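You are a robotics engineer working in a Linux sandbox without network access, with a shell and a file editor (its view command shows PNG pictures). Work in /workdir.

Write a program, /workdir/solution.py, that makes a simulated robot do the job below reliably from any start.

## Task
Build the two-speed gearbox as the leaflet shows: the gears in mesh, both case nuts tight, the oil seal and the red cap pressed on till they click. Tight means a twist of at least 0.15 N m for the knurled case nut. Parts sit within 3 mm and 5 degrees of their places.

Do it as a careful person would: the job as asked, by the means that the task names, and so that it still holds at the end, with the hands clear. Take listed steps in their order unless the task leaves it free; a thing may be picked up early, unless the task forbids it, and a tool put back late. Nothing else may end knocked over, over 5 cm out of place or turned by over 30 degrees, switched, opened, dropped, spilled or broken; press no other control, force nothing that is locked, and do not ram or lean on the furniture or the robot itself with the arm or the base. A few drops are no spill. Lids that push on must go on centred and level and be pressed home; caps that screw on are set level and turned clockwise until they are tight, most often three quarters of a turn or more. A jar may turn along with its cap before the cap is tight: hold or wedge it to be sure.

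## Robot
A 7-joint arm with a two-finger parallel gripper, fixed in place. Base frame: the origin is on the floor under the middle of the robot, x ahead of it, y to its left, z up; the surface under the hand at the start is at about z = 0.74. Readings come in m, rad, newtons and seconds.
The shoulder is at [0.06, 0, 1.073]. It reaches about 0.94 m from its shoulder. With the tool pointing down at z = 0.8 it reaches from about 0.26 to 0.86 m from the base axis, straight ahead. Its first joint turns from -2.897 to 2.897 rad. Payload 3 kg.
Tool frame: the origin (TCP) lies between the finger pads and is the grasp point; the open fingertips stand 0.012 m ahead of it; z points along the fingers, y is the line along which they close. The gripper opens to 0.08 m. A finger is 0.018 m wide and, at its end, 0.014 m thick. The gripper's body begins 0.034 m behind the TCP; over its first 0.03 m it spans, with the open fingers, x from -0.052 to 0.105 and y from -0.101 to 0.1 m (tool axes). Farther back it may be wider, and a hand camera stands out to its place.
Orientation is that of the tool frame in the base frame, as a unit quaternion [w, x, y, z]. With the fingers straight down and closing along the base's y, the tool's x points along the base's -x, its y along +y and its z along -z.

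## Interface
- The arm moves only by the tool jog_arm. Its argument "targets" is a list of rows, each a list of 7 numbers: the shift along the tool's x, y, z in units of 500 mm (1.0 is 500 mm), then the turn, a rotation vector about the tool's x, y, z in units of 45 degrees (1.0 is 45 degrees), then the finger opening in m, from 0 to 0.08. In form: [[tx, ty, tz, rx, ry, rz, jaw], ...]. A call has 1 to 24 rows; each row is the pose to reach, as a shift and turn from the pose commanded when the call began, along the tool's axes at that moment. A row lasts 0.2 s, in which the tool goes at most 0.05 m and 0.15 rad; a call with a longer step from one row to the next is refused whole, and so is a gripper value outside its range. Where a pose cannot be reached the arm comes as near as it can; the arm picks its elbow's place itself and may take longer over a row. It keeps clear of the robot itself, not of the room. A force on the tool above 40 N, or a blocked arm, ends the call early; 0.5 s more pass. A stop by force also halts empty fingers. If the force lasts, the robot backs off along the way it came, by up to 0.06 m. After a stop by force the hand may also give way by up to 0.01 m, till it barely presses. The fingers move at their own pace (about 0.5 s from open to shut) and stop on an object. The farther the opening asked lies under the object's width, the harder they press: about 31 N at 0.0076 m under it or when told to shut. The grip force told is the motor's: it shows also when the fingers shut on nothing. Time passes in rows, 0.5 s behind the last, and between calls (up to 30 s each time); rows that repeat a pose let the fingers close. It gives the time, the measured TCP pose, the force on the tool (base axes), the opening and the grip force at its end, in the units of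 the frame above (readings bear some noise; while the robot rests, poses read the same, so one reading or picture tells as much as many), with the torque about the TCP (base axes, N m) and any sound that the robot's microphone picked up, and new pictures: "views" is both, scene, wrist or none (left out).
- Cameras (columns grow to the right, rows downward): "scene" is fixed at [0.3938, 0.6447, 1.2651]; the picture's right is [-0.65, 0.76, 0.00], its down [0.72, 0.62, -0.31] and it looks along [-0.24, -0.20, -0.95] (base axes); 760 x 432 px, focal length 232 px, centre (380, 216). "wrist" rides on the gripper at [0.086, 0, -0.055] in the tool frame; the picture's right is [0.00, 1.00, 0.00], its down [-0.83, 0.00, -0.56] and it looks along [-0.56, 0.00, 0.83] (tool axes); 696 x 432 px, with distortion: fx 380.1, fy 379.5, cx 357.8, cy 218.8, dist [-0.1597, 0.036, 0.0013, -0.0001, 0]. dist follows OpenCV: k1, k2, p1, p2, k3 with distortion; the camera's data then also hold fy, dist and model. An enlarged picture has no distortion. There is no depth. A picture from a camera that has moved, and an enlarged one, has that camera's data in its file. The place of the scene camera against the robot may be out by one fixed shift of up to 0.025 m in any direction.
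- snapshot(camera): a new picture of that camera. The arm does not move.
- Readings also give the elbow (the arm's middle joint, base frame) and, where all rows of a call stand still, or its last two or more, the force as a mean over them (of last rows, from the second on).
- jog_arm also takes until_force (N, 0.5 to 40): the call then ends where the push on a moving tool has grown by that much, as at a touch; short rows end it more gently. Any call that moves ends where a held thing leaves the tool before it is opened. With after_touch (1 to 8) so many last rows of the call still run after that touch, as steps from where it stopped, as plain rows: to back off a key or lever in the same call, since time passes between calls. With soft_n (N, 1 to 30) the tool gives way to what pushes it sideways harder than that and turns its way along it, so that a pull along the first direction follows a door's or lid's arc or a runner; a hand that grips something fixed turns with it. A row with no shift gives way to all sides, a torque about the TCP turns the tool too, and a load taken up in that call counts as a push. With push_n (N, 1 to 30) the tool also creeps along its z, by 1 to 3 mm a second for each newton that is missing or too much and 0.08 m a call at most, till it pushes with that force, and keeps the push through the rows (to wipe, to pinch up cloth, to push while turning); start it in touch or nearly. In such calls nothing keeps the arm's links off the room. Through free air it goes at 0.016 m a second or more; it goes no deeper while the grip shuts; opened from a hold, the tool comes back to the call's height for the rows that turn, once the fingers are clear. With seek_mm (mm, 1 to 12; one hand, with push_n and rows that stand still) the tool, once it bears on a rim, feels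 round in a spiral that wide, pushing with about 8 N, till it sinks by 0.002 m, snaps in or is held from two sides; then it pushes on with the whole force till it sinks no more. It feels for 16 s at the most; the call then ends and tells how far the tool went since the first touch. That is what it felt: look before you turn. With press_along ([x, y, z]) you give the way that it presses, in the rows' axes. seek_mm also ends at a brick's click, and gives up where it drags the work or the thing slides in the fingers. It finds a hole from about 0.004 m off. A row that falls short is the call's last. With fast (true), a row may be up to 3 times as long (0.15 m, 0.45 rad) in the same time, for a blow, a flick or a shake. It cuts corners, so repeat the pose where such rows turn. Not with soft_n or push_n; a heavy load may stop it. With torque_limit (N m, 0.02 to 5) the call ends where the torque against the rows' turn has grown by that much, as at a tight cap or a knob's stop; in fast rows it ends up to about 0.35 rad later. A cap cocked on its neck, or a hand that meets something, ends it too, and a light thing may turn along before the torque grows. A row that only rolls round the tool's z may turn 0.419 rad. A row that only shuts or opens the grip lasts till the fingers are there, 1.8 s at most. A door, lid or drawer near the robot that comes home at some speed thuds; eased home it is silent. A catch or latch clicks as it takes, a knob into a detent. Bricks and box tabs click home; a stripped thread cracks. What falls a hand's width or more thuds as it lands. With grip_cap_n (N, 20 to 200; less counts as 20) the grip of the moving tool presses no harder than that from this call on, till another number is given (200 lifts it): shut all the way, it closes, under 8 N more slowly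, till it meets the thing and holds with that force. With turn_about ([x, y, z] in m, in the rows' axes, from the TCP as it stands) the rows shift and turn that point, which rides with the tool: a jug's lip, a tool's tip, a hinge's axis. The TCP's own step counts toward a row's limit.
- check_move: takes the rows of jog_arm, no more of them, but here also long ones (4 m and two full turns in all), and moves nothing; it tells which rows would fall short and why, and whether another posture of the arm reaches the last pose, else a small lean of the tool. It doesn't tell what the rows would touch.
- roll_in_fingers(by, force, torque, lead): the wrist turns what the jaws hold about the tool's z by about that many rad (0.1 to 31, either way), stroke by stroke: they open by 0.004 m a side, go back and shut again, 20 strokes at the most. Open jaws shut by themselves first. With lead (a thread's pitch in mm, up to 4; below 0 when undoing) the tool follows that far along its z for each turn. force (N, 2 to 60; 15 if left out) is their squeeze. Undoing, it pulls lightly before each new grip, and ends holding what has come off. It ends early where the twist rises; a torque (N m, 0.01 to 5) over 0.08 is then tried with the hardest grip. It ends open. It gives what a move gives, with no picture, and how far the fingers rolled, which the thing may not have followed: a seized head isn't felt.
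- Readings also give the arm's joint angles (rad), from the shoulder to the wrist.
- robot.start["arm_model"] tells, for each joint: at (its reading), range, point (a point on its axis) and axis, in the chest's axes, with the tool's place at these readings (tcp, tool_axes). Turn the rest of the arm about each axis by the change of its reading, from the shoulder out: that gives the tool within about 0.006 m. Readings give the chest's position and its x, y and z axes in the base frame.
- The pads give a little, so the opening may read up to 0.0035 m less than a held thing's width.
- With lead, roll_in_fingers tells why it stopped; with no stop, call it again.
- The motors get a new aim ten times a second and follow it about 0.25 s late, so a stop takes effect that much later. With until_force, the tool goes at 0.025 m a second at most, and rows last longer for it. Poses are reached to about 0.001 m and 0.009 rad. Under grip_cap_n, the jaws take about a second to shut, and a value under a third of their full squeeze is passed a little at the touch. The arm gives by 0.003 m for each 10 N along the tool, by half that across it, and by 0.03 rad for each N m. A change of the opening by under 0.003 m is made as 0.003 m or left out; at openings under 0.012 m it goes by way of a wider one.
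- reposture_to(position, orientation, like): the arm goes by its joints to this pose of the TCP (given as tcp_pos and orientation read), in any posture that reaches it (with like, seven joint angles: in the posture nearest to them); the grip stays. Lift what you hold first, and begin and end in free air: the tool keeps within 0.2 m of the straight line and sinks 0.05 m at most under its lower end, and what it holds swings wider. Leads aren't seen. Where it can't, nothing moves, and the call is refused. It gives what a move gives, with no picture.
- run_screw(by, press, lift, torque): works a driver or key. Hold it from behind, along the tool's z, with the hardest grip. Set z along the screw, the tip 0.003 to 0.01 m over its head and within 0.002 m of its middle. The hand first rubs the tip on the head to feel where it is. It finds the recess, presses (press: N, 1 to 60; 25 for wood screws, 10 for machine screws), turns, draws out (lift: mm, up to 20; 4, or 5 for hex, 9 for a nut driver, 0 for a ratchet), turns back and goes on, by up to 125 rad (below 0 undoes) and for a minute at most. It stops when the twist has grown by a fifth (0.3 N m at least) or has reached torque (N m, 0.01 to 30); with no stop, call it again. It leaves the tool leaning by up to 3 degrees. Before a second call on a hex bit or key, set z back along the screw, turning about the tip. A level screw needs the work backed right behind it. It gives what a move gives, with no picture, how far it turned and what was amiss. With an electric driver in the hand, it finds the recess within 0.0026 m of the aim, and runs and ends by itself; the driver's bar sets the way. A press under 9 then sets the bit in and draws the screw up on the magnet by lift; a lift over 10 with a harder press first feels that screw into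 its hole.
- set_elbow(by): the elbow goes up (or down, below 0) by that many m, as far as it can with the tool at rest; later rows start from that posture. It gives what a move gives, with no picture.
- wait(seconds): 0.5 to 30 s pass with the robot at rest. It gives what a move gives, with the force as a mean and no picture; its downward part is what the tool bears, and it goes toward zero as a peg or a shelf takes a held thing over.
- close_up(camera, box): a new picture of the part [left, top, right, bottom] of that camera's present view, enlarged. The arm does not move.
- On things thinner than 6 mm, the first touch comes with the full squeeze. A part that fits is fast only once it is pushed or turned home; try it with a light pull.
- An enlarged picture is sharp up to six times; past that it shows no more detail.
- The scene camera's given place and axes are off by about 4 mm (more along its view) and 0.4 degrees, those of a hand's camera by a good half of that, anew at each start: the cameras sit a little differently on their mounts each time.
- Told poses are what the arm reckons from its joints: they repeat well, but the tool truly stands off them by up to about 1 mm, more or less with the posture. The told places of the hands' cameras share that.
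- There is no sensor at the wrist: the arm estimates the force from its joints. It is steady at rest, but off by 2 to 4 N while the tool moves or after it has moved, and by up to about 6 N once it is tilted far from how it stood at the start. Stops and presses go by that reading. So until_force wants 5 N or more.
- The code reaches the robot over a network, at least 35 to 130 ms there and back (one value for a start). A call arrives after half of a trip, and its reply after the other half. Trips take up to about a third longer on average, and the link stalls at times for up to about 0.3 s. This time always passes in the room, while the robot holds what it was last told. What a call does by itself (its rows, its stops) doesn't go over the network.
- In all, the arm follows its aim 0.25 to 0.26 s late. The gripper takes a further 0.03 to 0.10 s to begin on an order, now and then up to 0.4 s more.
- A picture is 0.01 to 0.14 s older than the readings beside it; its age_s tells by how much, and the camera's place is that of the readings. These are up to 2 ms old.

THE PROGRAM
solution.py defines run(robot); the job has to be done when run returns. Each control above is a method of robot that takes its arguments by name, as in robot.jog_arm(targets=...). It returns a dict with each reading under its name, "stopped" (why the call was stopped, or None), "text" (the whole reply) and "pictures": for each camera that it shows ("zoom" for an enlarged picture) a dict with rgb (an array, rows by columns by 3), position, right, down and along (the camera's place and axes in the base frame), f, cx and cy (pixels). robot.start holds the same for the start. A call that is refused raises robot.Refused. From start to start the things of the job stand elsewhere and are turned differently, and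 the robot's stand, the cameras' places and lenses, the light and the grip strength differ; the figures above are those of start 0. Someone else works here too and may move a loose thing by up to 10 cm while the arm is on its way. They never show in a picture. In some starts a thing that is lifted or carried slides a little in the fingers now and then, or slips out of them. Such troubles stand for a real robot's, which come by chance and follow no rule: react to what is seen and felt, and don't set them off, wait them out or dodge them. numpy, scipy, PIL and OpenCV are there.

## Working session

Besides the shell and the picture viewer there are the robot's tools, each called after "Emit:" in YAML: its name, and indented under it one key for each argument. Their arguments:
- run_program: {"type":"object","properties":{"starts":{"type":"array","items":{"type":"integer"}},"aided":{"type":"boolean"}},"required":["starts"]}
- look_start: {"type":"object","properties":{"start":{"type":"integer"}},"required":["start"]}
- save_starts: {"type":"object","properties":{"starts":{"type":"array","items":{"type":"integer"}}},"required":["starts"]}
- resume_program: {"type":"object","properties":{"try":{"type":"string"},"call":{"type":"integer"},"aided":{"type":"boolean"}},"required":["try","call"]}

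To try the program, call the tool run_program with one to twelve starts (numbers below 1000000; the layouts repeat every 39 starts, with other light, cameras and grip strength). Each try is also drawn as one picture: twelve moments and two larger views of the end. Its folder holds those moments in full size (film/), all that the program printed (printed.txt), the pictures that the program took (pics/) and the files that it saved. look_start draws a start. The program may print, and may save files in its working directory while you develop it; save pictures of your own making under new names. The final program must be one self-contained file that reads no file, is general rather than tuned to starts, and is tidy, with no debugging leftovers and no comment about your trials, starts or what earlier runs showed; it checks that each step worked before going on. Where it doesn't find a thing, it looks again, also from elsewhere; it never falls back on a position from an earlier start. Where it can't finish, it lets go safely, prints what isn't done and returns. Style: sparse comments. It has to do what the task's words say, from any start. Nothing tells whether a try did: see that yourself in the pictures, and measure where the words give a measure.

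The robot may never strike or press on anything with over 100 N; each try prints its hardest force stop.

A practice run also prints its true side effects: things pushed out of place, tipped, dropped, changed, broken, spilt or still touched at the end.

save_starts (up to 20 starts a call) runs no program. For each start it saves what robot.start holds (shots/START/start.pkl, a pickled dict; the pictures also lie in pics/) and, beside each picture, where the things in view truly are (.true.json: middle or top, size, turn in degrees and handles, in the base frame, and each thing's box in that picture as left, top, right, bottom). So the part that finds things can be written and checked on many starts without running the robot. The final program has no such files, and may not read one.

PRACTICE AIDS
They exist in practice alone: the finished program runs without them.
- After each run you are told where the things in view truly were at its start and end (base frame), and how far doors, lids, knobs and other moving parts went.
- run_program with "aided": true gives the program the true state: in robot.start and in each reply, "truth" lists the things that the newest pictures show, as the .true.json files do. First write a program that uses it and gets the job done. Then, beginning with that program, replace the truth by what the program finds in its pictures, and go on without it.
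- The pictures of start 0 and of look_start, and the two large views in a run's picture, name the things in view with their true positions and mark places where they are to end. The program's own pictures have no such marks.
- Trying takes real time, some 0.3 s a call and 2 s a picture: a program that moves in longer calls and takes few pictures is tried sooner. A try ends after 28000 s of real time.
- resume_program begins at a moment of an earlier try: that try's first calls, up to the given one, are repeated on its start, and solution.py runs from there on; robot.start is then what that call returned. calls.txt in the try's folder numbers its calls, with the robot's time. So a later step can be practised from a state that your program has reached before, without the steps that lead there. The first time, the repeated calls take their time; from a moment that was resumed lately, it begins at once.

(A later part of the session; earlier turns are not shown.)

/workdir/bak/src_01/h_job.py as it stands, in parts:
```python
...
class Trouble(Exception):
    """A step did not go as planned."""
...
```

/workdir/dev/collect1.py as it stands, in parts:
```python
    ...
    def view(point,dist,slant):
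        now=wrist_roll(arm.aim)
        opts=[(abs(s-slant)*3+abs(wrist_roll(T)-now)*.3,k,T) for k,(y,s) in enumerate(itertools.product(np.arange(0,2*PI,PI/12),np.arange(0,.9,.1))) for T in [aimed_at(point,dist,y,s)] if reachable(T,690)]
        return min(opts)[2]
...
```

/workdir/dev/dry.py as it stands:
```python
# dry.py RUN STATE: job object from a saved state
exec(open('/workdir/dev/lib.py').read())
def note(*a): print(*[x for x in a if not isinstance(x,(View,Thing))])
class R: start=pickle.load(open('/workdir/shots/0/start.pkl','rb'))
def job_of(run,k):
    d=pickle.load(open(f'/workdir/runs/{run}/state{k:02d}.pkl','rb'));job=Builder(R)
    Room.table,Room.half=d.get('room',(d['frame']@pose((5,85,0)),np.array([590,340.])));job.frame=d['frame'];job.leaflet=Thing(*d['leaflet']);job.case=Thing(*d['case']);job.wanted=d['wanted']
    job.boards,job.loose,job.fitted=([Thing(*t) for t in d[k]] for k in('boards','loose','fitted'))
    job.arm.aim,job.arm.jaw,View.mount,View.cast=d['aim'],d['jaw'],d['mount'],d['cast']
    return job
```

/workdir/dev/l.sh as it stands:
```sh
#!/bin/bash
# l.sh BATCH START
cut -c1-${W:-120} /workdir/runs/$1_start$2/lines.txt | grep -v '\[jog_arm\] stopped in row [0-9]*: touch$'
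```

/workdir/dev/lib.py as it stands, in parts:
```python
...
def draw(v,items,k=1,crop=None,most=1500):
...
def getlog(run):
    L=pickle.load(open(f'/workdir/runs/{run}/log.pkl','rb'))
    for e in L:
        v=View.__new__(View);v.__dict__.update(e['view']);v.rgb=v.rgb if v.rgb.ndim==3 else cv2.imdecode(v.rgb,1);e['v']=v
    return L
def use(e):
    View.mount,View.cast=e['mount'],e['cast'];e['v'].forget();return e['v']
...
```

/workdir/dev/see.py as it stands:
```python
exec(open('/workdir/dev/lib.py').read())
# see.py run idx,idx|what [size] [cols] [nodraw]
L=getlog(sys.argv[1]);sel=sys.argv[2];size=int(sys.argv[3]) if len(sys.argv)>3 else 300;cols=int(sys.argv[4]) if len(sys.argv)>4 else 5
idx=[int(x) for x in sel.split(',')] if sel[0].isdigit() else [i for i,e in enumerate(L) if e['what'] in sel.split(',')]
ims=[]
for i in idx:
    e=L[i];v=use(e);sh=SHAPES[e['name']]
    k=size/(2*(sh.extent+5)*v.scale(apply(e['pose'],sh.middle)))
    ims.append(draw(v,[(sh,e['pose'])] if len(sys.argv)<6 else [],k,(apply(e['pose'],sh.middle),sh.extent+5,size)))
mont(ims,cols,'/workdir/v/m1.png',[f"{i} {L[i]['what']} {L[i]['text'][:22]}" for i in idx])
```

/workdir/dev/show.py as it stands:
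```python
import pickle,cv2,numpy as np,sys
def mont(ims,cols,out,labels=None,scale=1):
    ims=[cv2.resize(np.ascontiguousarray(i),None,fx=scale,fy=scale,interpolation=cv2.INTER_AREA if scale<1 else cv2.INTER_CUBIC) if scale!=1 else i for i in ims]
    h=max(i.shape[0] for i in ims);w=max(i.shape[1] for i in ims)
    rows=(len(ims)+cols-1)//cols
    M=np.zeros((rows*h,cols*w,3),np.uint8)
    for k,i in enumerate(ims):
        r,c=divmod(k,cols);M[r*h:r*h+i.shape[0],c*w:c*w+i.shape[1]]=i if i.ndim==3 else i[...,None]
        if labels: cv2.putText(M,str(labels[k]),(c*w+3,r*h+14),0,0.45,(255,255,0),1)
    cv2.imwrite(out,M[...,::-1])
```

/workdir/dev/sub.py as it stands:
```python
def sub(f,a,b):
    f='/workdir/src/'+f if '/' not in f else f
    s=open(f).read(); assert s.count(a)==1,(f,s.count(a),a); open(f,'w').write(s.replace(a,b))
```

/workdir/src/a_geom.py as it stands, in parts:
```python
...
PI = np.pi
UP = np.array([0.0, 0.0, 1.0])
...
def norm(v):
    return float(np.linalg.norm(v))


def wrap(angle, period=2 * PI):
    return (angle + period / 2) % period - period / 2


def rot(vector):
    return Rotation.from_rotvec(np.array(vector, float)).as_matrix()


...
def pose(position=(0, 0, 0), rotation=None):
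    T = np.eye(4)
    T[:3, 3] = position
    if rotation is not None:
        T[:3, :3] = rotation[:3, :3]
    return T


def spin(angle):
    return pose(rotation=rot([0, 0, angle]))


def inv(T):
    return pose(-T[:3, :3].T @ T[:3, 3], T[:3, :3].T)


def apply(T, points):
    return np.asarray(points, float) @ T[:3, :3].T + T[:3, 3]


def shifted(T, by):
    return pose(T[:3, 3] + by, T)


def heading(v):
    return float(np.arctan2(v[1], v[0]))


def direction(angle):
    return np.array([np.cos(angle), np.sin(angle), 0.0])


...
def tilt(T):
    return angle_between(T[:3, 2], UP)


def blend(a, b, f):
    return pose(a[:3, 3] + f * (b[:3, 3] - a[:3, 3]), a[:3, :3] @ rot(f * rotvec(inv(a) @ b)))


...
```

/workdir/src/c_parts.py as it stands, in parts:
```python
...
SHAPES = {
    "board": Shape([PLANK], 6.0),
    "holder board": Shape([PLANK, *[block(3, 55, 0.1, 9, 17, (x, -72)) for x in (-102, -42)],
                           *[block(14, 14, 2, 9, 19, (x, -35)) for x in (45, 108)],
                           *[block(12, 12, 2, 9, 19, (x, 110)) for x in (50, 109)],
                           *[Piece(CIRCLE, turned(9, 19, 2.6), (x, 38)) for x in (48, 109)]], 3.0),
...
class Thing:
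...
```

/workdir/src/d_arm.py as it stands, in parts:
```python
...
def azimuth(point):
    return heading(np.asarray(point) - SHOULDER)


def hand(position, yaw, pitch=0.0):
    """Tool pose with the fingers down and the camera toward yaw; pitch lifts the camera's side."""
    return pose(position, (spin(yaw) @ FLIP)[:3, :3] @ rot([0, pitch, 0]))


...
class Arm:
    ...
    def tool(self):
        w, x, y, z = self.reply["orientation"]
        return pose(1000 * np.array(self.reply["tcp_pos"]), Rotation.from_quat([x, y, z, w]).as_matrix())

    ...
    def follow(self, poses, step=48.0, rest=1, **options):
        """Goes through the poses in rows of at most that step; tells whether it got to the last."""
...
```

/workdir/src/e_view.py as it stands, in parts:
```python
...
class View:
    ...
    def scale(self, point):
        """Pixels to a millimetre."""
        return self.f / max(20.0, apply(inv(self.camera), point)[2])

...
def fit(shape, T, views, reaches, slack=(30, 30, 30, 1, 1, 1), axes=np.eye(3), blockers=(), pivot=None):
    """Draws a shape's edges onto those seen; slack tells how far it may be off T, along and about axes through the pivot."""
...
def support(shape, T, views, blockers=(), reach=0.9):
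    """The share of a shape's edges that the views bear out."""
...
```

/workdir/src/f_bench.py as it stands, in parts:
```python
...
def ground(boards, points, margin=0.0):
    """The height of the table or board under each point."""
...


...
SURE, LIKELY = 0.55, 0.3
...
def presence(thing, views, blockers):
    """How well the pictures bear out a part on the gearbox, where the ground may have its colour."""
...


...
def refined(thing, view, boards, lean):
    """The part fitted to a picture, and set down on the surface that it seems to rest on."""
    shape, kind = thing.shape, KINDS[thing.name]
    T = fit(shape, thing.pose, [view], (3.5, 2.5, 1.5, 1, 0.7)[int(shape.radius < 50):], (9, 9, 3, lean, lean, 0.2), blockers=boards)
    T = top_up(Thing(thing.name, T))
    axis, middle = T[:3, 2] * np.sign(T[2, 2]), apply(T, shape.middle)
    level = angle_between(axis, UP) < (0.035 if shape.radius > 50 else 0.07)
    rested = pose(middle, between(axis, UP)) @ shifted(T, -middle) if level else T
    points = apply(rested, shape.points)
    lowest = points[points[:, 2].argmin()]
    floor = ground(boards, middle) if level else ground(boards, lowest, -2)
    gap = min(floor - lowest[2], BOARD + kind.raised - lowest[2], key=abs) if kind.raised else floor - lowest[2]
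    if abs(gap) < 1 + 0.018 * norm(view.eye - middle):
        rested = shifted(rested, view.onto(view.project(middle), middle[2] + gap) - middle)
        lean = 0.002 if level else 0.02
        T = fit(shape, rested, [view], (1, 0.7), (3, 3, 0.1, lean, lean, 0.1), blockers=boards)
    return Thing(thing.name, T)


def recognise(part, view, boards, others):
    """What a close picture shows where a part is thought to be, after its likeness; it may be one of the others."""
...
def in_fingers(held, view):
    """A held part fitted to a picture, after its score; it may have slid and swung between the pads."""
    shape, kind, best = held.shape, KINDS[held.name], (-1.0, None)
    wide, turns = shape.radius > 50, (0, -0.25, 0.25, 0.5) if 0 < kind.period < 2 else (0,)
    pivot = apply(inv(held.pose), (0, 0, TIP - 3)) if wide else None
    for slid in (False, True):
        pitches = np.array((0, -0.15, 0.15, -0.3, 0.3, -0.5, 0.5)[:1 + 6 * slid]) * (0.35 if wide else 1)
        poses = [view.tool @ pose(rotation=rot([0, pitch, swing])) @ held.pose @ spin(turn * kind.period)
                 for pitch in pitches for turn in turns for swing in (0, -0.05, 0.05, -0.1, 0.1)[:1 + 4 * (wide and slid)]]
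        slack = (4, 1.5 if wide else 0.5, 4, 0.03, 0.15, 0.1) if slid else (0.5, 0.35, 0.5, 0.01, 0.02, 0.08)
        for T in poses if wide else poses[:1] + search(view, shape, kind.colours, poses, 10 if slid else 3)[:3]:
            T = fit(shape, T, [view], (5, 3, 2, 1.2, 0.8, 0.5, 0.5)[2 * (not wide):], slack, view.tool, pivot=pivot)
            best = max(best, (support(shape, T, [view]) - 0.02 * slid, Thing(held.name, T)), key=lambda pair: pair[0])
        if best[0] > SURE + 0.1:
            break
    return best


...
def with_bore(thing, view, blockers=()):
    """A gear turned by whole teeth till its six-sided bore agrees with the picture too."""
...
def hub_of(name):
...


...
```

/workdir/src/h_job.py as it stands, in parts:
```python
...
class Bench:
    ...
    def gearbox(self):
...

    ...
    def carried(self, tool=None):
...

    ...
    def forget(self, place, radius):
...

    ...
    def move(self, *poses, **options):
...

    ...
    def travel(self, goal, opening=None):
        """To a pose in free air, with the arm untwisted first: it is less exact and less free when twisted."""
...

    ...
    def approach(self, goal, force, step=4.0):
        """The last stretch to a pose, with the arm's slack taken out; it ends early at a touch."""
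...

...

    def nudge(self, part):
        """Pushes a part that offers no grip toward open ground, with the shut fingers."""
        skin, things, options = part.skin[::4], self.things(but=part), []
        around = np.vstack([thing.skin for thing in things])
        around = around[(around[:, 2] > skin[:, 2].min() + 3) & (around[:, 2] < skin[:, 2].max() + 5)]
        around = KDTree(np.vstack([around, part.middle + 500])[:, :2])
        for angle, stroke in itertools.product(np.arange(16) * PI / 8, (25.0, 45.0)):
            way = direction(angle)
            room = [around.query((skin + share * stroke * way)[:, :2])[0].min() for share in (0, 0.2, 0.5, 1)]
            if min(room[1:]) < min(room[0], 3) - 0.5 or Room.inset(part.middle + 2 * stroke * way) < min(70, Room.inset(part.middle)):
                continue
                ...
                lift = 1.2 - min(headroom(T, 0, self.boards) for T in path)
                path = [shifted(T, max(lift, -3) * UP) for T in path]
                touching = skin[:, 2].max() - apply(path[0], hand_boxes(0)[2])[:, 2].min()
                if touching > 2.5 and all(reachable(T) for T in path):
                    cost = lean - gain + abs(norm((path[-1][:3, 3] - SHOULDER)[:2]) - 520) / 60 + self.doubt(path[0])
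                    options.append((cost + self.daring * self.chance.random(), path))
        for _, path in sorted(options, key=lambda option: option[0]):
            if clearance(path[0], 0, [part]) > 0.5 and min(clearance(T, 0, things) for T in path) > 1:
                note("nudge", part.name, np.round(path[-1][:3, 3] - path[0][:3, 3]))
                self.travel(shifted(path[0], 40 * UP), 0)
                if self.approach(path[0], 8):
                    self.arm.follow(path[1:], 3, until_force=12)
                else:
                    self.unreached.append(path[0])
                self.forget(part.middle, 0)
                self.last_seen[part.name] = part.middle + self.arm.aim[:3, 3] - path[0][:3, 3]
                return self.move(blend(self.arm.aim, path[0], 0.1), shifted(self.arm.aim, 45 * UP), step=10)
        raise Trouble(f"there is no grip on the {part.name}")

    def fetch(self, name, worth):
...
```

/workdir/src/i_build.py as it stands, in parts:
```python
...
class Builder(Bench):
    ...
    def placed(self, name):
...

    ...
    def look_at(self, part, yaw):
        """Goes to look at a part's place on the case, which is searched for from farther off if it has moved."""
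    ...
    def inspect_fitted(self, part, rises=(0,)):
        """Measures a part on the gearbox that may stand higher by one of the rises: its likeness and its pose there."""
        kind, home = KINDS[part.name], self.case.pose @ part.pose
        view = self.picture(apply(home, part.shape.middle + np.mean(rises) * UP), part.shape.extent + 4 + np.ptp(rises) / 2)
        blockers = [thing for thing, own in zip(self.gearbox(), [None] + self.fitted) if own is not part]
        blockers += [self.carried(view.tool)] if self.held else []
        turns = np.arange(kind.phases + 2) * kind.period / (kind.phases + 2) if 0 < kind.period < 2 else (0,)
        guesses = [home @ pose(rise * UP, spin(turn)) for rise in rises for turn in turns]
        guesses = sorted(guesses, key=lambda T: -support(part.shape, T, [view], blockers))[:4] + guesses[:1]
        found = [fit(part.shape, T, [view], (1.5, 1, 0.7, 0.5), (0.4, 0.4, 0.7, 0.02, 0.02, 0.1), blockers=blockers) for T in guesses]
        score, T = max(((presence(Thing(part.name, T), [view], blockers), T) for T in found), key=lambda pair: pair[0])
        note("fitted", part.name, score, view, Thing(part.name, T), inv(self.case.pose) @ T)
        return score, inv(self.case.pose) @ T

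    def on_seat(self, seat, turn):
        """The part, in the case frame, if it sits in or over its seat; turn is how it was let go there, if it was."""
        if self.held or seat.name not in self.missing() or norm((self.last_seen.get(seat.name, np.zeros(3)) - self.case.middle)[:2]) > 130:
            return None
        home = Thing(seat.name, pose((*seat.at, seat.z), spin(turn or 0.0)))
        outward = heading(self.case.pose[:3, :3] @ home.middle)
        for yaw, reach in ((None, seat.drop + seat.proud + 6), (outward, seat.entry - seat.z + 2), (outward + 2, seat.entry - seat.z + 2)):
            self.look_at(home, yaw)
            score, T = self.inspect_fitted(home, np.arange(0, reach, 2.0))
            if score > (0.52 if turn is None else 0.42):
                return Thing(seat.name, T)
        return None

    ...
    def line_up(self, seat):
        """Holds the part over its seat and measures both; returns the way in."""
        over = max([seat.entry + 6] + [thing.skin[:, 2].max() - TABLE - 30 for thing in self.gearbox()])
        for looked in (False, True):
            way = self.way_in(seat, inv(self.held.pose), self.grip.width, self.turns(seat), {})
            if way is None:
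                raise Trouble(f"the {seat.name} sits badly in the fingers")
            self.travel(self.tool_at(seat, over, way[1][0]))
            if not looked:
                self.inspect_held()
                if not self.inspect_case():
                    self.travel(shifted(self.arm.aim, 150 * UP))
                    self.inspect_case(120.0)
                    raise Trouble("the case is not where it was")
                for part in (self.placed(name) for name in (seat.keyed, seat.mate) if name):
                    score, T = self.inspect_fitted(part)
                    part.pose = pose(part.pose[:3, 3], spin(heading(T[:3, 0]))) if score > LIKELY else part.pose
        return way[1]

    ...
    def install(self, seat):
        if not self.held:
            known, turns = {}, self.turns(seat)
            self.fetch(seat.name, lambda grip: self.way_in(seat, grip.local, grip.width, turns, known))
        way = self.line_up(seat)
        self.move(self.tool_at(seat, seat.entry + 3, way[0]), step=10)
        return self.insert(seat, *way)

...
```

```bash
cd /workdir; cat > /tmp/d8.py <<'EOF'
exec(open('/workdir/dev/lib.py').read())
ims=[]
for run,idx in [('037_start14',129),('037_start14',132),('037_start7',132),('037_start7',135),('037_start28',125),('037_start15',None),('037_start11',None),('036_start2',None)]:
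    L=getlog(run)
    e=L[idx] if idx else [e for e in L if e['name']=='main shaft'][-1]
    v=use(e); c=apply(e['pose'],(0,0,72))
    im=draw(v,[],3,(c,14,300)); ims.append(im)
    print(run,v.scale(c),norm(v.eye-c))
out=np.vstack([np.hstack(ims[:4]),np.hstack(ims[4:])])
out=np.clip(out.astype(float)*1.3,0,255).astype(np.uint8)
cv2.imwrite('/workdir/v/m1.png',out[...,::-1])
EOF
python3 /tmp/d8.py
```

```text
037_start14 5.454114069531135 115.85536692816622
037_start14 5.448461543978071 115.56592708268074
037_start7 5.41446577885792 118.43230694591335
037_start7 5.45130406796584 117.95173449361472
037_start28 5.44925318609367 124.82488819810334
037_start15 5.469817172789985 116.52364599436373
037_start11 5.470301392484529 117.97185939155335
036_start2 5.436161869173146 120.41454232871848
```

View /workdir/v/m1.png

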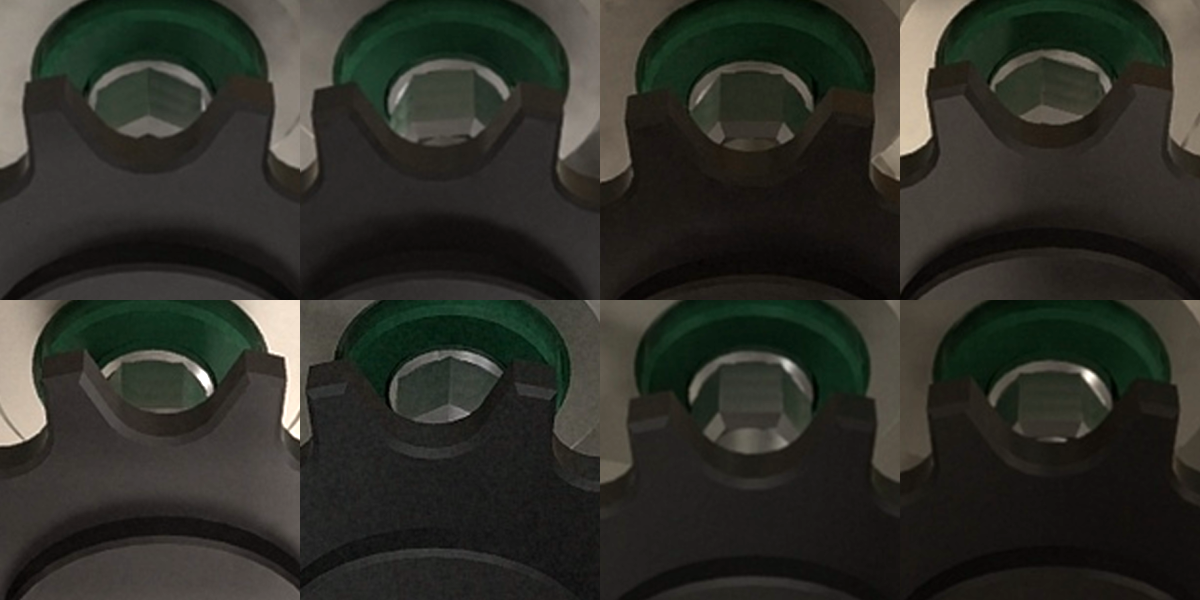

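```bash
cd /workdir; cat > /tmp/d9.py <<'EOF'
exec(open('/workdir/dev/lib.py').read())
ims=[];ims2=[]
for run,idx in [('037_start14',129),('037_start14',132),('037_start7',132),('037_start7',135)]:
    L=getlog(run)
    e=L[idx]; v=use(e); c=apply(e['pose'],(0,0,72))
    ims.append(draw(v,[(SHAPES['main shaft'],e['pose'])],3,(c,10,360),4000))
    h=L[idx-2]; w=use(h); T=h['pose']; best=with_bore(Thing('sprocket',T),w).pose
    hub=hub_of('sprocket')
    print(run,idx,'cam az',round(np.degrees(heading(v.eye-c))%60,1),'shaft',round(np.degrees(heading(e['pose'][:3,0]))%60,1),'bore',round(np.degrees(heading(best[:3,0]))%60,1),[round(support(hub,best@spin(k*PI/6),[w]),2) for k in (0,1)])
    ims2.append(draw(w,[(hub,best)],3,(apply(T,(0,0,6)),10,360),4000))
out=np.vstack([np.hstack(ims),np.hstack(ims2)])
out=np.clip(out.astype(float)*1.5,0,255).astype(np.uint8)
cv2.imwrite('/workdir/v/m1.png',out[...,::-1])
EOF
python3 /tmp/d9.py
```

```text
037_start14 129 cam az 57.0 shaft 24.2 bore 57.6 [0.62, 0.35]
037_start14 132 cam az 23.2 shaft 6.5 bore 23.4 [0.66, 0.35]
037_start7 132 cam az 28.6 shaft 21.2 bore 59.5 [0.63, 0.34]
037_start7 135 cam az 50.0 shaft 50.7 bore 20.6 [0.71, 0.33]
```

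View /workdir/v/m1.png

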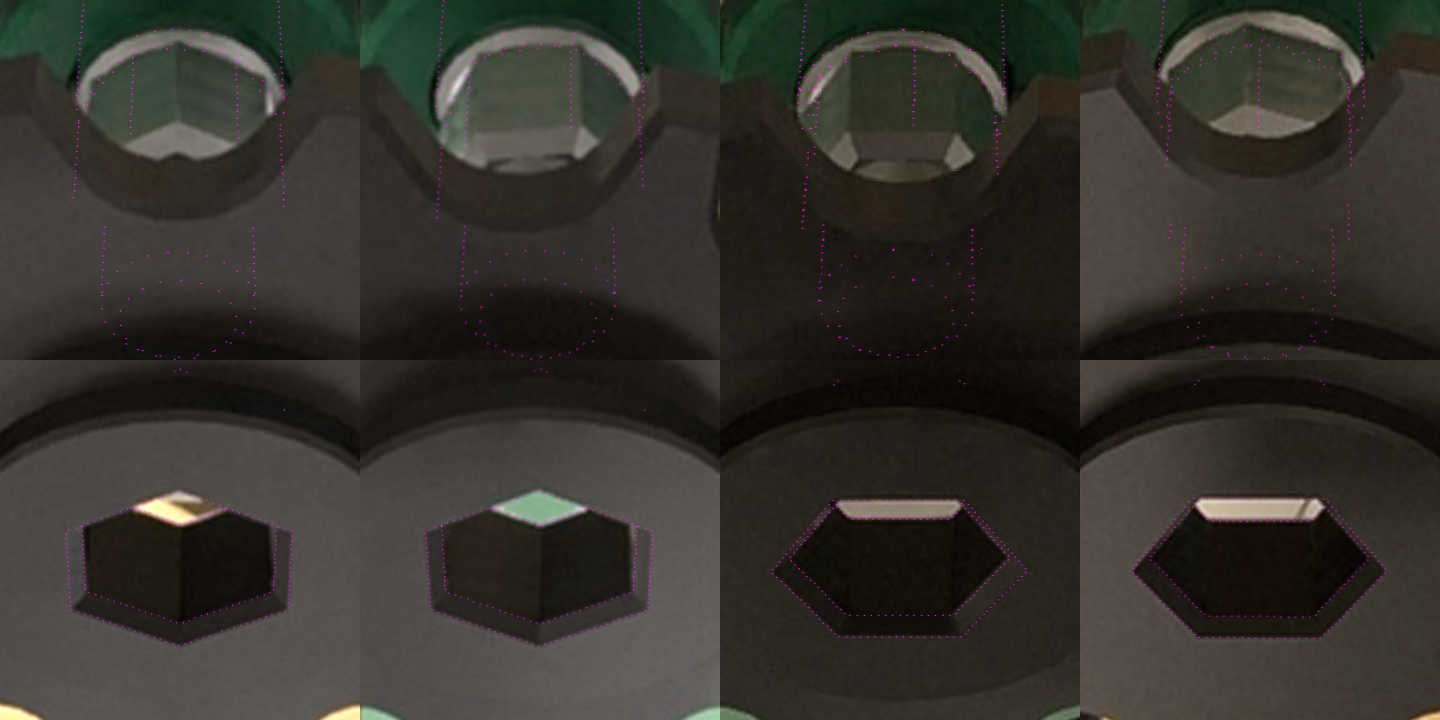

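```bash
cd /workdir; cat > /tmp/d10.py <<'EOF'
exec(open('/workdir/dev/dry.py').read())
def note(*a): pass
def phases(part,home,view,blockers):
    out=[]
    for turn in np.radians([0,10,20,30,40,50]):
        T=fit(part.shape,home@spin(turn),[view],(1.5,1,.7,.5),(.4,.4,.7,.02,.02,.1),blockers=blockers)
        out.append((round(presence(Thing(part.name,T),[view],blockers),2),int(round(np.degrees(wrap(heading((inv(home)@T)[:3,0]),PI/3))))))
    return sorted(set(out),reverse=True)[:4]
for run in ['037_start14','037_start7','037_start28','037_start15','037_start11','036_start2','036_start9','036_start17']:
    L=getlog(run); job=job_of(run,18); part=job.placed('main shaft'); home=job.case.pose@part.pose
    e=[e for e in L if e['name']=='seal'][-1]; v=use(e)
    bl=[t for t in job.gearbox() if t.name!='main shaft']
    print(run,'seal view',phases(part,home,v,bl))
EOF
python3 /tmp/d10.py; W=125 dev/l.sh 037 15 | sed -n '/state 3 /,/state 6 /p' | grep -v "lower pinion 65.70 7" | head -44
```

```text
037_start14 seal view [(0.77, 1), (0.77, -1), (0.63, -23), (0.62, 23)]
037_start7 seal view [(0.79, -1), (0.79, -2), (0.78, -1), (0.6, 27)]
037_start28 seal view [(0.76, 0), (0.75, 0), (0.69, -5), (0.63, 23)]
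037_start15 seal view [(0.77, 1), (0.77, 0), (0.72, 0), (0.59, -22)]
037_start11 seal view [(0.77, 0), (0.76, 0), (0.68, 5), (0.58, 23)]
036_start2 seal view [(0.84, 0), (0.83, 0), (0.65, -25), (0.63, 21)]
036_start9 seal view [(0.76, 0), (0.75, -1), (0.63, -28), (0.62, 19)]
036_start17 seal view [(0.8, 0), (0.79, 0), (0.64, 22), (0.63, -26)]
92 ==== state 3 main shaft t=162 cpu=24
94 inspect#15 main shaft 0.32 [452.  -53.4 791. ] tilt 0
97 gripped main shaft 12.00 12 31.50
100 held#16 main shaft 0.35 2.25 2.90 0.11 | 0.2 0.0 16.9
100 TROUBLE the main shaft sits badly in the fingers
105 held#17 main shaft 0.39 7.97 12.55 -2.24 | 6.9 -3.7 -6.1
105 TROUBLE the main shaft sits badly in the fingers
110 held#18 main shaft 0.34 0.15 0.52 0.30 | 0.7 -0.5 2.1
110 TROUBLE in recover the main shaft sits badly in the fingers
118 spot 1 1 [('main shaft', 0)] missing 0
120 inspect#19 main shaft 0.68 [ 429.8 -590.2  790. ] tilt 0
122 inspect#20 main shaft 0.40 [ 429.6 -590.3  790. ] tilt 0
125 gripped main shaft 12.00 12 32.30
128 held#21 main shaft 0.67 0.13 -0.25 0.03 | 0.2 -0.4 0.5
129 case#22  0.69 0.19 0.61 0.49 | -0.0 0.0 -0.0
132 lower main shaft 36.20 36.41 [0.2 0.3 0. ] -0.40 0.30 -0.10 12.00
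133 lower main shaft 28.00 30.61 [0.2 0.3 0. ] -2.30 2.40 5.20 12.00
138 case#23  0.64 -0.37 0.09 0.21 | -0.0 0.0 -0.0
139 fitted#24 main shaft 0.76 -19.79 0.31 31.24 | 0.8 -0.4 179.9
139 ==== state 4 large gear t=240 cpu=30
141 inspect#25 large gear 0.68 [ 376.9 -716.9  753.5] tilt 0
144 gripped large gear 54.50 55.70 31.70
147 held#26 large gear 0.73 -0.00 -0.84 -0.49 | 0.2 0.1 0.2
148 case#27  0.66 0.34 -0.23 -0.11 | 0.0 0.0 -0.1
152 lower large gear 65.32 64.99 [-0.1  0.7  0. ] 0.40 -0.60 0.90 54.50
157 case#28  0.69 -0.06 0.25 0.08 | 0.0 0.0 0.1
158 fitted#29 large gear 0.60 -19.84 -0.37 41.43 | -0.8 -1.7 177.8
158 ==== state 5 pinion t=280 cpu=40
160 inspect#30 pinion 0.54 [ 519.8 -541.3  753.5] tilt 0
163 gripped pinion 28.10 29.50 31.40
166 held#31 pinion 0.78 -0.60 0.86 -0.02 | 0.3 -0.1 0.2
167 case#32  0.65 -0.20 -0.61 0.27 | -0.0 0.0 0.1
168 fitted#33 lay shaft 0.69 19.96 0.20 30.45 | -0.3 -0.4 134.1
169 fitted#34 large gear 0.72 -19.58 -0.62 41.25 | 0.2 -0.3 178.2
189 TROUBLE the pinion does not go in
194 held#35 pinion 0.77 -0.15 -0.06 0.04 | 0.4 -0.7 -0.1
195 case#36  0.68 0.31 -0.30 0.17 | -0.0 0.0 -0.1
196 fitted#37 lay shaft 0.80 19.12 0.40 31.56 | 0.4 0.4 146.4
197 fitted#38 large gear 0.74 -19.71 -0.38 41.05 | 0.5 -0.4 178.4
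200 lower pinion 65.70 65.37 [-0.3  0.8  0. ] 0.90 -0.80 1.70 28.10
202 lower pinion 48.58 47.87 [-0.2  0.5  0. ] -0.50 0.20 1.70 28.10
207 case#39  0.63 -0.23 0.22 0.19 | -0.0 0.0 0.1
208 fitted#40 pinion 0.77 19.42 0.31 41.62 | -1.0 0.2 143.0
208 ==== state 6 spacer t=358 cpu=46
```

```bash
cd /workdir; W=125 dev/l.sh 037 15 | grep "lay shaft" | head; python3 dev/see.py 037_start15 14,33,37,15,16,20 400 6
```

```text
73 ==== state 2 lay shaft t=129 cpu=21
75 inspect#10 lay shaft 0.54 [455.6 -92.9 777.5] tilt 0
78 gripped lay shaft 13.10 13 31.80
81 held#11 lay shaft 0.75 0.43 0.60 0.98 | 1.1 -0.7 0.4
85 lower lay shaft 36.20 36.25 [-0.4  0.1  0. ] 0.30 -0.10 1.20 13.10
86 lower lay shaft 28.00 30.95 [-0.4  0.1  0. ] 0.40 1.30 8.60 13.10
92 fitted#14 lay shaft 0.82 20.09 0.02 31.06 | -1.1 -0.2 104.4
168 fitted#33 lay shaft 0.69 19.96 0.20 30.45 | -0.3 -0.4 134.1
196 fitted#37 lay shaft 0.80 19.12 0.40 31.56 | 0.4 0.4 146.4
275 fitted#58 lay shaft 0.79 19.85 0.34 31.56 | 0.1 -0.1 142.4
```

View /workdir/v/m1.png

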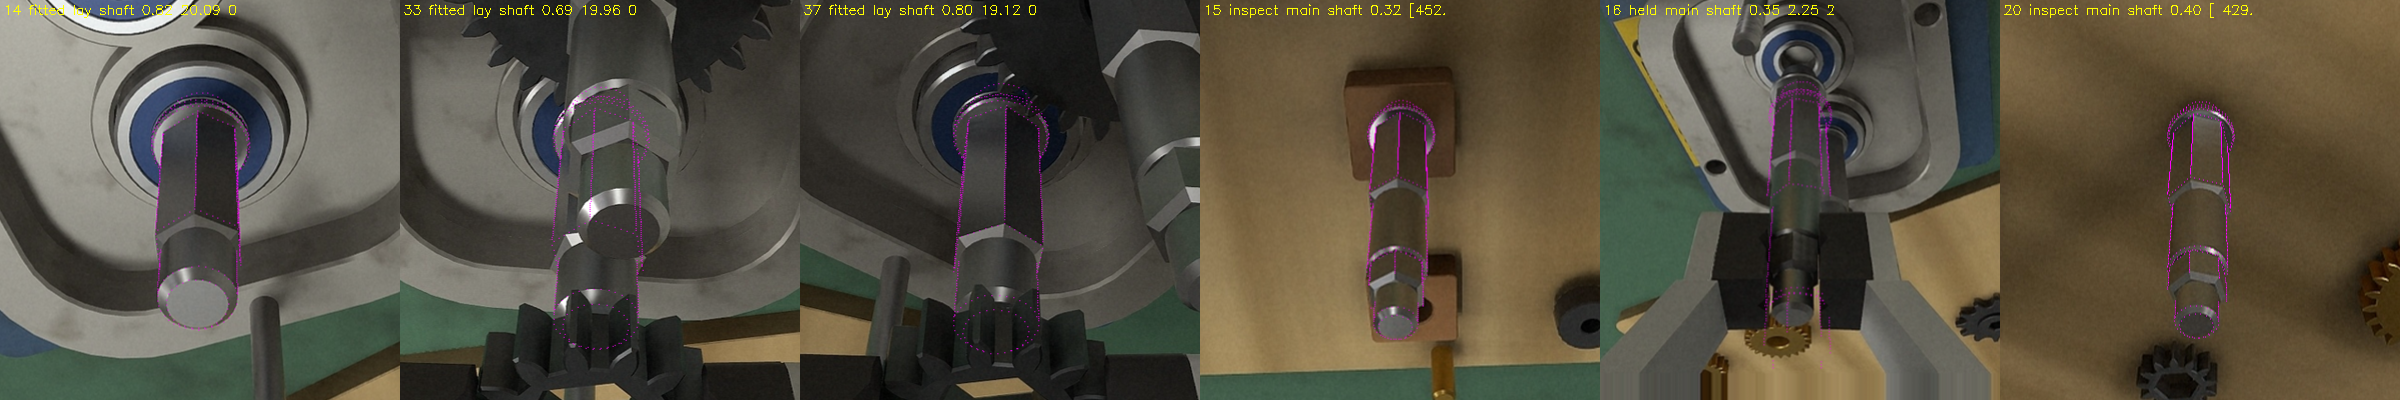

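```bash
cd /workdir; sed -n '/^def edge_terms/,$p' src/e_view.py; sed -n '/^def likeness/,/^def top_up/p' src/f_bench.py
```

```text
def edge_terms(view, shape, T, reach, blockers=(), most=700):
    """Visible edge points, the pixel gradient along each one's normal, the way to the seen edge, its strength."""
    points, tangents = shape.edges(apply(inv(T), view.eye), most)
    points, tangents = apply(T, points), tangents @ T[:3, :3].T
    shown = in_sight(view, points, blockers)
    points, tangents = points[shown], tangents[shown]
    if len(points) < 8:
        return np.zeros((0, 3)), np.zeros((0, 3)), np.zeros(0), np.zeros(0)
    n, ways, strength = view.match(points, tangents, max(2.0, reach * view.scale(points.mean(0))))
    p = apply(inv(view.camera), points)
    gradient = np.c_[n, -np.sum(n * p[:, :2], 1) / p[:, 2]] * (view.f / p[:, 2:])
    return points, gradient @ view.camera[:3, :3].T, ways, strength


def robust_step(rows, ways, weights, cuts, prior, pull):
    step = np.zeros(rows.shape[1])
    for _ in range(6):
        w = weights / (1 + ((ways - rows @ step) / cuts) ** 2)
        step = np.linalg.solve(rows.T @ (rows * w[:, None]) + prior, rows.T @ (w * ways) + prior @ pull)
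    return step


def nudged(T, step, about):
    return pose(about + step[:3], rot(step[3:6])) @ shifted(T, -about)


def fit(shape, T, views, reaches, slack=(30, 30, 30, 1, 1, 1), axes=np.eye(3), blockers=(), pivot=None):
    """Draws a shape's edges onto those seen; slack tells how far it may be off T, along and about axes through the pivot."""
    start, frame, pivot = T, np.kron(np.eye(2), axes[:3, :3]), shape.middle if pivot is None else pivot
    prior = frame @ np.diag(1 / np.square(slack)) @ frame.T
    for reach in reaches:
        middle, stack = apply(T, pivot), []
        for view in views:
            points, gradient, ways, strength = edge_terms(view, shape, T, reach, blockers)
            cut = np.full(len(ways), max(0.6, reach * view.scale(middle) / 4))
            stack.append((np.c_[gradient, np.cross(points - middle, gradient)], ways, strength * 60 / (len(ways) + 30) / cut ** 2, cut))
        pull = np.r_[apply(start, pivot) - middle, rotvec(start @ inv(T))]
        T = nudged(T, robust_step(*map(np.concatenate, zip(*stack)), prior, pull), middle)
    return T


def support(shape, T, views, blockers=(), reach=0.9):
    """The share of a shape's edges that the views bear out."""
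    shares = []
    for view in views:
        ways, strength = edge_terms(view, shape, T, reach, blockers)[2:]
        shares += list(strength * np.exp(-(ways / max(1.2, 0.45 * reach * view.scale(T[:3, 3]))) ** 2))
    return float(np.sum(shares) / (len(shares) + 8))


def calibrate(shape, T, views):
    """Finds the camera's true place on the hand together with the pose of a thing that stands on the table."""
    slack = np.r_[30, 30, 0.3, 0.002, 0.002, 1, 3, 3, 5, 0.006, 0.006, 0.006, np.full(3 * len(views), 0.3)]
    total, terms = np.zeros(len(slack)), []
    for view in views:
        own = search(view, shape, ("grey", "blue"), [T @ spin(turn) for turn in (0, -0.02, 0.02)], 12)[0]
        own = fit(shape, own, [view], (4, 3, 2, 1.5, 1, 0.8, 0.6), (9, 9, 9, 0.02, 0.02, 0.1))
        points, gradient, ways, strength = edge_terms(view, shape, own, 0.6, most=2500)
        terms.append((apply(inv(own), points), apply(inv(view.camera), points), gradient @ view.camera[:3, :3], ways, strength))
    for cut in (30, 5, 1, 0.7):
        stack = []
        for k, (view, (model, seen, slope, ways, strength)) in enumerate(zip(views, terms)):
            points, gradient = apply(T, model), slope @ view.camera[:3, :3].T
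            each = np.zeros((len(ways), len(views), 3))
            each[:, k] = gradient
            rows = np.c_[gradient, np.cross(points - T[:3, 3], gradient), -slope, -np.cross(seen, slope), each.reshape(len(ways), -1)]
            ways = ways + np.sum(slope * (seen - apply(inv(view.camera), points)), 1)
            stack.append((rows, ways, strength * 500 / (len(ways) + 30), np.full(len(ways), cut)))
        step = robust_step(*map(np.concatenate, zip(*stack)), np.diag(slack ** -2.0), -total)
        total[:12] += step[:12]
        T = nudged(T, step, T[:3, 3])
        View.mount = View.mount @ pose(step[6:9], rot(step[9:12]))
    return T


def search(view, shape, colours, poses, radius, explained=()):
    """Slides each pose across the picture by up to radius, blind to the explained edge points; returns each one's best place, best first."""
    middle = apply(poses[0], shape.middle)
    scale = np.clip(34 / shape.extent, 0.7, 2.4)
    crop = view.cropped(middle, 1.5 * shape.extent + radius + 12, scale)
    J, maps = crop.tensor(0.9).copy(), []
    for x, y in np.round(crop.project(np.reshape(explained, (-1, 3)))).astype(int).tolist():
        cv2.circle(J, (x, y), 2, (0, 0, 0), -1)
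    for c, s in (direction(k * PI / 8)[:2] for k in range(8)):
        edge = np.maximum(3 * (J[..., 0] * c * c + 2 * J[..., 1] * c * s + J[..., 2] * s * s) - 2 * (J[..., 0] + J[..., 2]), 0)
        edge = np.float32(edge / (edge + 0.035 ** 2))
        maps.append(0.5 * (edge + cv2.dilate(edge, np.ones((3, 3)))) - 0.6 * cv2.blur(edge, (11, 11)))
    reach = int(radius * scale)
    windows = np.lib.stride_tricks.sliding_window_view(np.array(maps + [crop.tint(*colours)]), (2 * reach + 1,) * 2, (1, 2))

    def mean(channel, pixels):
        x, y = np.clip(np.round(pixels).astype(int) - reach, 0, windows.shape[1] - 1).T
        return windows[channel, y, x].mean(0)

    found = []
    for T in poses:
        points, tangents = shape.edges(apply(inv(T), view.eye), 300)
        points = apply(T, points)
        n = crop.normals(points, tangents @ T[:3, :3].T)
        score = mean(np.round(np.arctan2(n[:, 1], n[:, 0]) * 8 / PI).astype(int) % 8, crop.project(points))
        score += 0.25 * mean(8, crop.project(apply(T, shape.filling))) - 0.2 * mean(8, surround(crop, shape, T))
        y, x = np.unravel_index(score.argmax(), score.shape)
        middle = apply(T, shape.middle)
        found.append((score.max(), shifted(T, crop.onto(crop.project(middle) + [x - reach, y - reach], middle[2]) - middle)))
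    return [T for _, T in sorted(found, key=lambda pair: -pair[0])]


def surround(view, shape, T):
    """Pixels just outside a shape's outline."""
    pixels = view.project(apply(T, shape.points))
    ways = np.array([direction(k * PI / 12)[:2] for k in range(24)])
    return pixels[np.argmax(pixels @ ways.T, 0)] + ways * (1.5 + 1.5 * view.scale(T[:3, 3]))


def likeness(thing, view, blockers=()):
    """How well a picture bears out a part on the bench, by its edges and by its colour against the ground."""
    outside = view.sample(view.tint(*KINDS[thing.name].colours), surround(view, thing.shape, thing.pose)).mean()
    colour = min(1.0, (2.5 if "shaft" in thing.name else 1.25) * own_colour(thing, [view])) * (1 - 0.7 * outside)
    return support(thing.shape, thing.pose, [view], blockers) * (0.2 + 0.8 * colour)


def presence(thing, views, blockers):
    """How well the pictures bear out a part on the gearbox, where the ground may have its colour."""
    colour = own_colour(thing, views, blockers) / (0.68 if thing.name == "gasket" else 0.4)
    return support(thing.shape, thing.pose, views, blockers) * min(1.0, colour) ** 2


def locate(name, view, near, radius, boards, leaning):
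    """The best pose of a standing or a leaning part within radius of a place, after its likeness."""
    kind, shape, poses, found = KINDS[name], SHAPES[name], [], []
    for R in attitudes(kind, leaning):
        T = pose((0, 0, 0), R) @ pose(-shape.middle)
        rise = np.ptp(apply(T, shape.points)[:, 2]) / 2
        height = TABLE + rise + 4 * (abs(R[2, 2]) < 0.1) if leaning else ground(boards, near) + kind.raised + rise
        poses.append(shifted(T, view.onto(view.project(near), height)))
    for T in search(view, shape, kind.colours, poses, radius)[:5 if leaning else 3] if poses else []:
        thing = refined(Thing(name, T), view, boards, 0.15 if leaning or shape.radius > 50 else 0.03)
        found.append((likeness(thing, view, boards) - 0.03 * leaning, thing))
    return max(found, key=lambda pair: pair[0], default=(0.0, None))


def top_up(thing):
```

```bash
cd /workdir; cat > /tmp/d11.py <<'EOF'
exec(open('/workdir/dev/lib.py').read())
L=getlog('037_start15'); ims=[]
sh=SHAPES['main shaft']
for i in (16,17,18):
    e=L[i]; v=use(e)
    print(inv(v.tool)@e['pose'])
    T0=v.tool@inv(hand((0,0,58),0))
    res=[]
    for turn in np.arange(6)*PI/18:
      for dz in (0,-3,3):
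       for p in (0,-.05,.05):
        T=fit(sh,v.tool@pose(rotation=rot([0,p,0]))@inv(hand((0,0,58+dz),0))@spin(turn),[v],(2,1.2,.8,.5,.5),(4,.5,4,.03,.15,.1),v.tool); res.append((support(sh,T,[v]),T))
    s,T=max(res,key=lambda r:r[0]); print(s, inv(v.tool)@T)
    c=apply(T0,(0,0,45))
    ims.append(draw(v,[(sh,T)],2,(c,38,520),2500))
cv2.imwrite('/workdir/v/m1.png',np.hstack(ims)[...,::-1])
EOF
python3 /tmp/d11.py
```

```text
[[ 0.73  0.68  0.    3.54]
 [ 0.68 -0.73  0.    0.44]
 [ 0.   -0.   -1.   58.12]
 [ 0.    0.    0.    1.  ]]
0.3626280901743251 [[ 0.59 -0.8   0.04  6.68]
 [-0.8  -0.59  0.02 -0.37]
 [ 0.01 -0.04 -1.   56.55]
 [ 0.    0.    0.    1.  ]]
[[ 0.4   0.91 -0.13 14.74]
 [ 0.91 -0.41 -0.    0.52]
 [-0.05 -0.12 -0.99 60.5 ]
 [ 0.    0.    0.    1.  ]]
0.34791529830958434 [[ 0.58 -0.81 -0.12  3.25]
 [-0.81 -0.58  0.01 -0.78]
 [-0.07  0.09 -0.99 62.86]
 [ 0.    0.    0.    1.  ]]
[[ 0.53  0.84 -0.01  0.42]
 [ 0.84 -0.53  0.   -0.18]
 [-0.01 -0.01 -1.   57.92]
 [ 0.    0.    0.    1.  ]]
0.3583168669519849 [[ 1.   -0.04 -0.09  3.23]
 [-0.04 -1.   -0.   -0.05]
 [-0.09  0.   -1.   62.43]
 [ 0.    0.    0.    1.  ]]
```

View /workdir/v/m1.png

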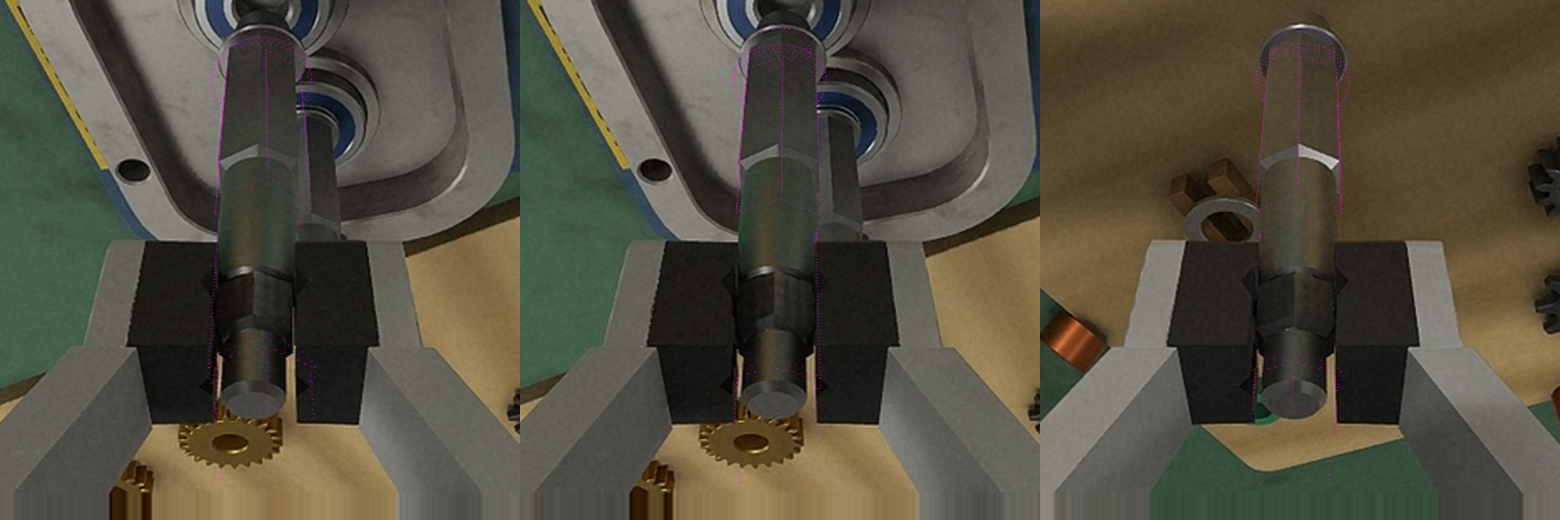

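```bash
cd /workdir; cat > /tmp/e4.py <<'EOF'
exec(open('/workdir/dev/sub.py').read())
sub('f_bench.py','''    if abs(gap) < 1 + 0.018 * norm(view.eye - middle):''','''    if abs(gap) < 1 + 3 * level + 0.018 * norm(view.eye - middle):''')
sub('f_bench.py','''        poses = [view.tool @ pose(rotation=rot([0, pitch, swing])) @ held.pose @ spin(turn * kind.period)
                 for pitch in pitches for turn in turns for swing in (0, -0.05, 0.05, -0.1, 0.1)[:1 + 4 * (wide and slid)]]
''','''        swings, sinks = (0, -0.05, 0.05, -0.1, 0.1)[:1 + 4 * (wide and slid)], np.arange(0, 1 + slid * (not wide) * shape.height / 3, 5)
        poses = [view.tool @ pose(rotation=rot([0, pitch, swing])) @ pose(-sink * view.tool[2, :3]) @ held.pose @ spin(turn * kind.period)
                 for pitch, turn, swing, sink in itertools.product(pitches, turns, swings, sinks)]
''')
sub('i_build.py','''                for part in (self.placed(name) for name in (seat.keyed, seat.mate) if name):
                    score, T = self.inspect_fitted(part)
                    part.pose = pose(part.pose[:3, 3], spin(heading(T[:3, 0]))) if score > LIKELY else part.pose
''','')
sub('i_build.py','''    def on_seat(self, seat, turn):''','''    def inspect_mates(self, seat):
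        """Measures how the shaft and the gear that a part must fit are turned, from where neither shaft hides the other."""
        side = min(self.case.pose[:3, 1], -self.case.pose[:3, 1], key=lambda way: way @ direction(azimuth(self.case.middle)))
        for part in (self.placed(name) for name in (seat.keyed, seat.mate) if name):
            self.look_at(part, heading(side))
            score, T = self.inspect_fitted(part)
            part.pose = pose(part.pose[:3, 3], spin(heading(T[:3, 0]))) if score > LIKELY else part.pose

    def on_seat(self, seat, turn):''')
sub('i_build.py','''        if not self.held:
            known, turns = {}, self.turns(seat)''','''        if not self.held:
            self.inspect_mates(seat)
            known, turns = {}, self.turns(seat)''')
sub('i_build.py','''        blockers += [self.carried(view.tool)] if self.held else []
''','')
sub('h_job.py','''    def nudge(self, part):
        """Pushes a part that offers no grip toward open ground, with the shut fingers."""
''','''    def way_out(self, part):
        """A path on which the shut fingers push a part toward open ground."""
''')
sub('h_job.py','''                note("nudge", part.name, np.round(path[-1][:3, 3] - path[0][:3, 3]))
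                self.travel(shifted(path[0], 40 * UP), 0)
                if self.approach(path[0], 8):
                    self.arm.follow(path[1:], 3, until_force=12)
                else:
                    self.unreached.append(path[0])
                self.forget(part.middle, 0)
                self.last_seen[part.name] = part.middle + self.arm.aim[:3, 3] - path[0][:3, 3]
                return self.move(blend(self.arm.aim, path[0], 0.1), shifted(self.arm.aim, 45 * UP), step=10)
        raise Trouble(f"there is no grip on the {part.name}")
''','''                return path
        raise Trouble(f"there is no grip on the {part.name}")

    def nudge(self, part):
        path = self.way_out(part)
        note("nudge", part.name, np.round(path[-1][:3, 3] - path[0][:3, 3]))
        self.travel(shifted(path[0], 40 * UP), 0)
        if self.approach(path[0], 8):
            self.arm.follow(path[1:], 3, until_force=12)
        else:
            self.unreached.append(path[0])
        self.forget(part.middle, 0)
        self.last_seen[part.name] = part.middle + self.arm.aim[:3, 3] - path[0][:3, 3]
        self.move(blend(self.arm.aim, path[0], 0.1), shifted(self.arm.aim, 45 * UP), step=10)
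''')
EOF
python3 /tmp/e4.py; cat > /tmp/d12.py <<'EOF'
exec(open('/workdir/dev/lib.py').read())
L=getlog('037_start15'); sh=SHAPES['main shaft']
for i in (16,17,18):
    e=L[i]; v=use(e); t=time.time()
    s,p=in_fingers(Thing('main shaft',inv(hand((0,0,58),0))),v); print(round(s,2),(inv(v.tool)@p.pose)[:3,2:].T.ravel(),round(time.time()-t,1))
exec(open('/workdir/dev/dry.py').read())
for run,idxs in (('037_start14',(118,120,122,124,113,114)),('037_start28',(120,))):
    L=getlog(run); job=job_of(run,18)
    for i in idxs:
        e=L[i]; v=use(e); s,b=recognise(Thing('sprocket',e['pose']),v,job.boards,[]); print(i,round(s,2),b.middle,round(np.degrees(tilt(b.pose))))
EOF
python3 /tmp/d12.py; python3 dev/see.py 037_start14 117,118,126 500 3
```

```text
0.32 [-0.01  0.   -1.    3.81  0.45 57.84] 0.6
0.31 [-0.01  0.   -1.    4.16  0.7  57.37] 0.6
0.34 [ 0.01 -0.   -1.   -0.34 -0.15 58.2 ] 0.6
118 0.58 [649.45 104.16 753.02] 0
120 0.59 [643.82 107.1  753.02] 0
122 0.58 [644.81 105.64 753.03] 0
124 0.52 [728.92 203.02 753.02] 0
113 0.56 [900.45 188.83 750.7 ] 20
114 0.64 [900.57 188.76 751.66] 22
120 0.58 [ 642.09 -486.66  753.02] 0
```

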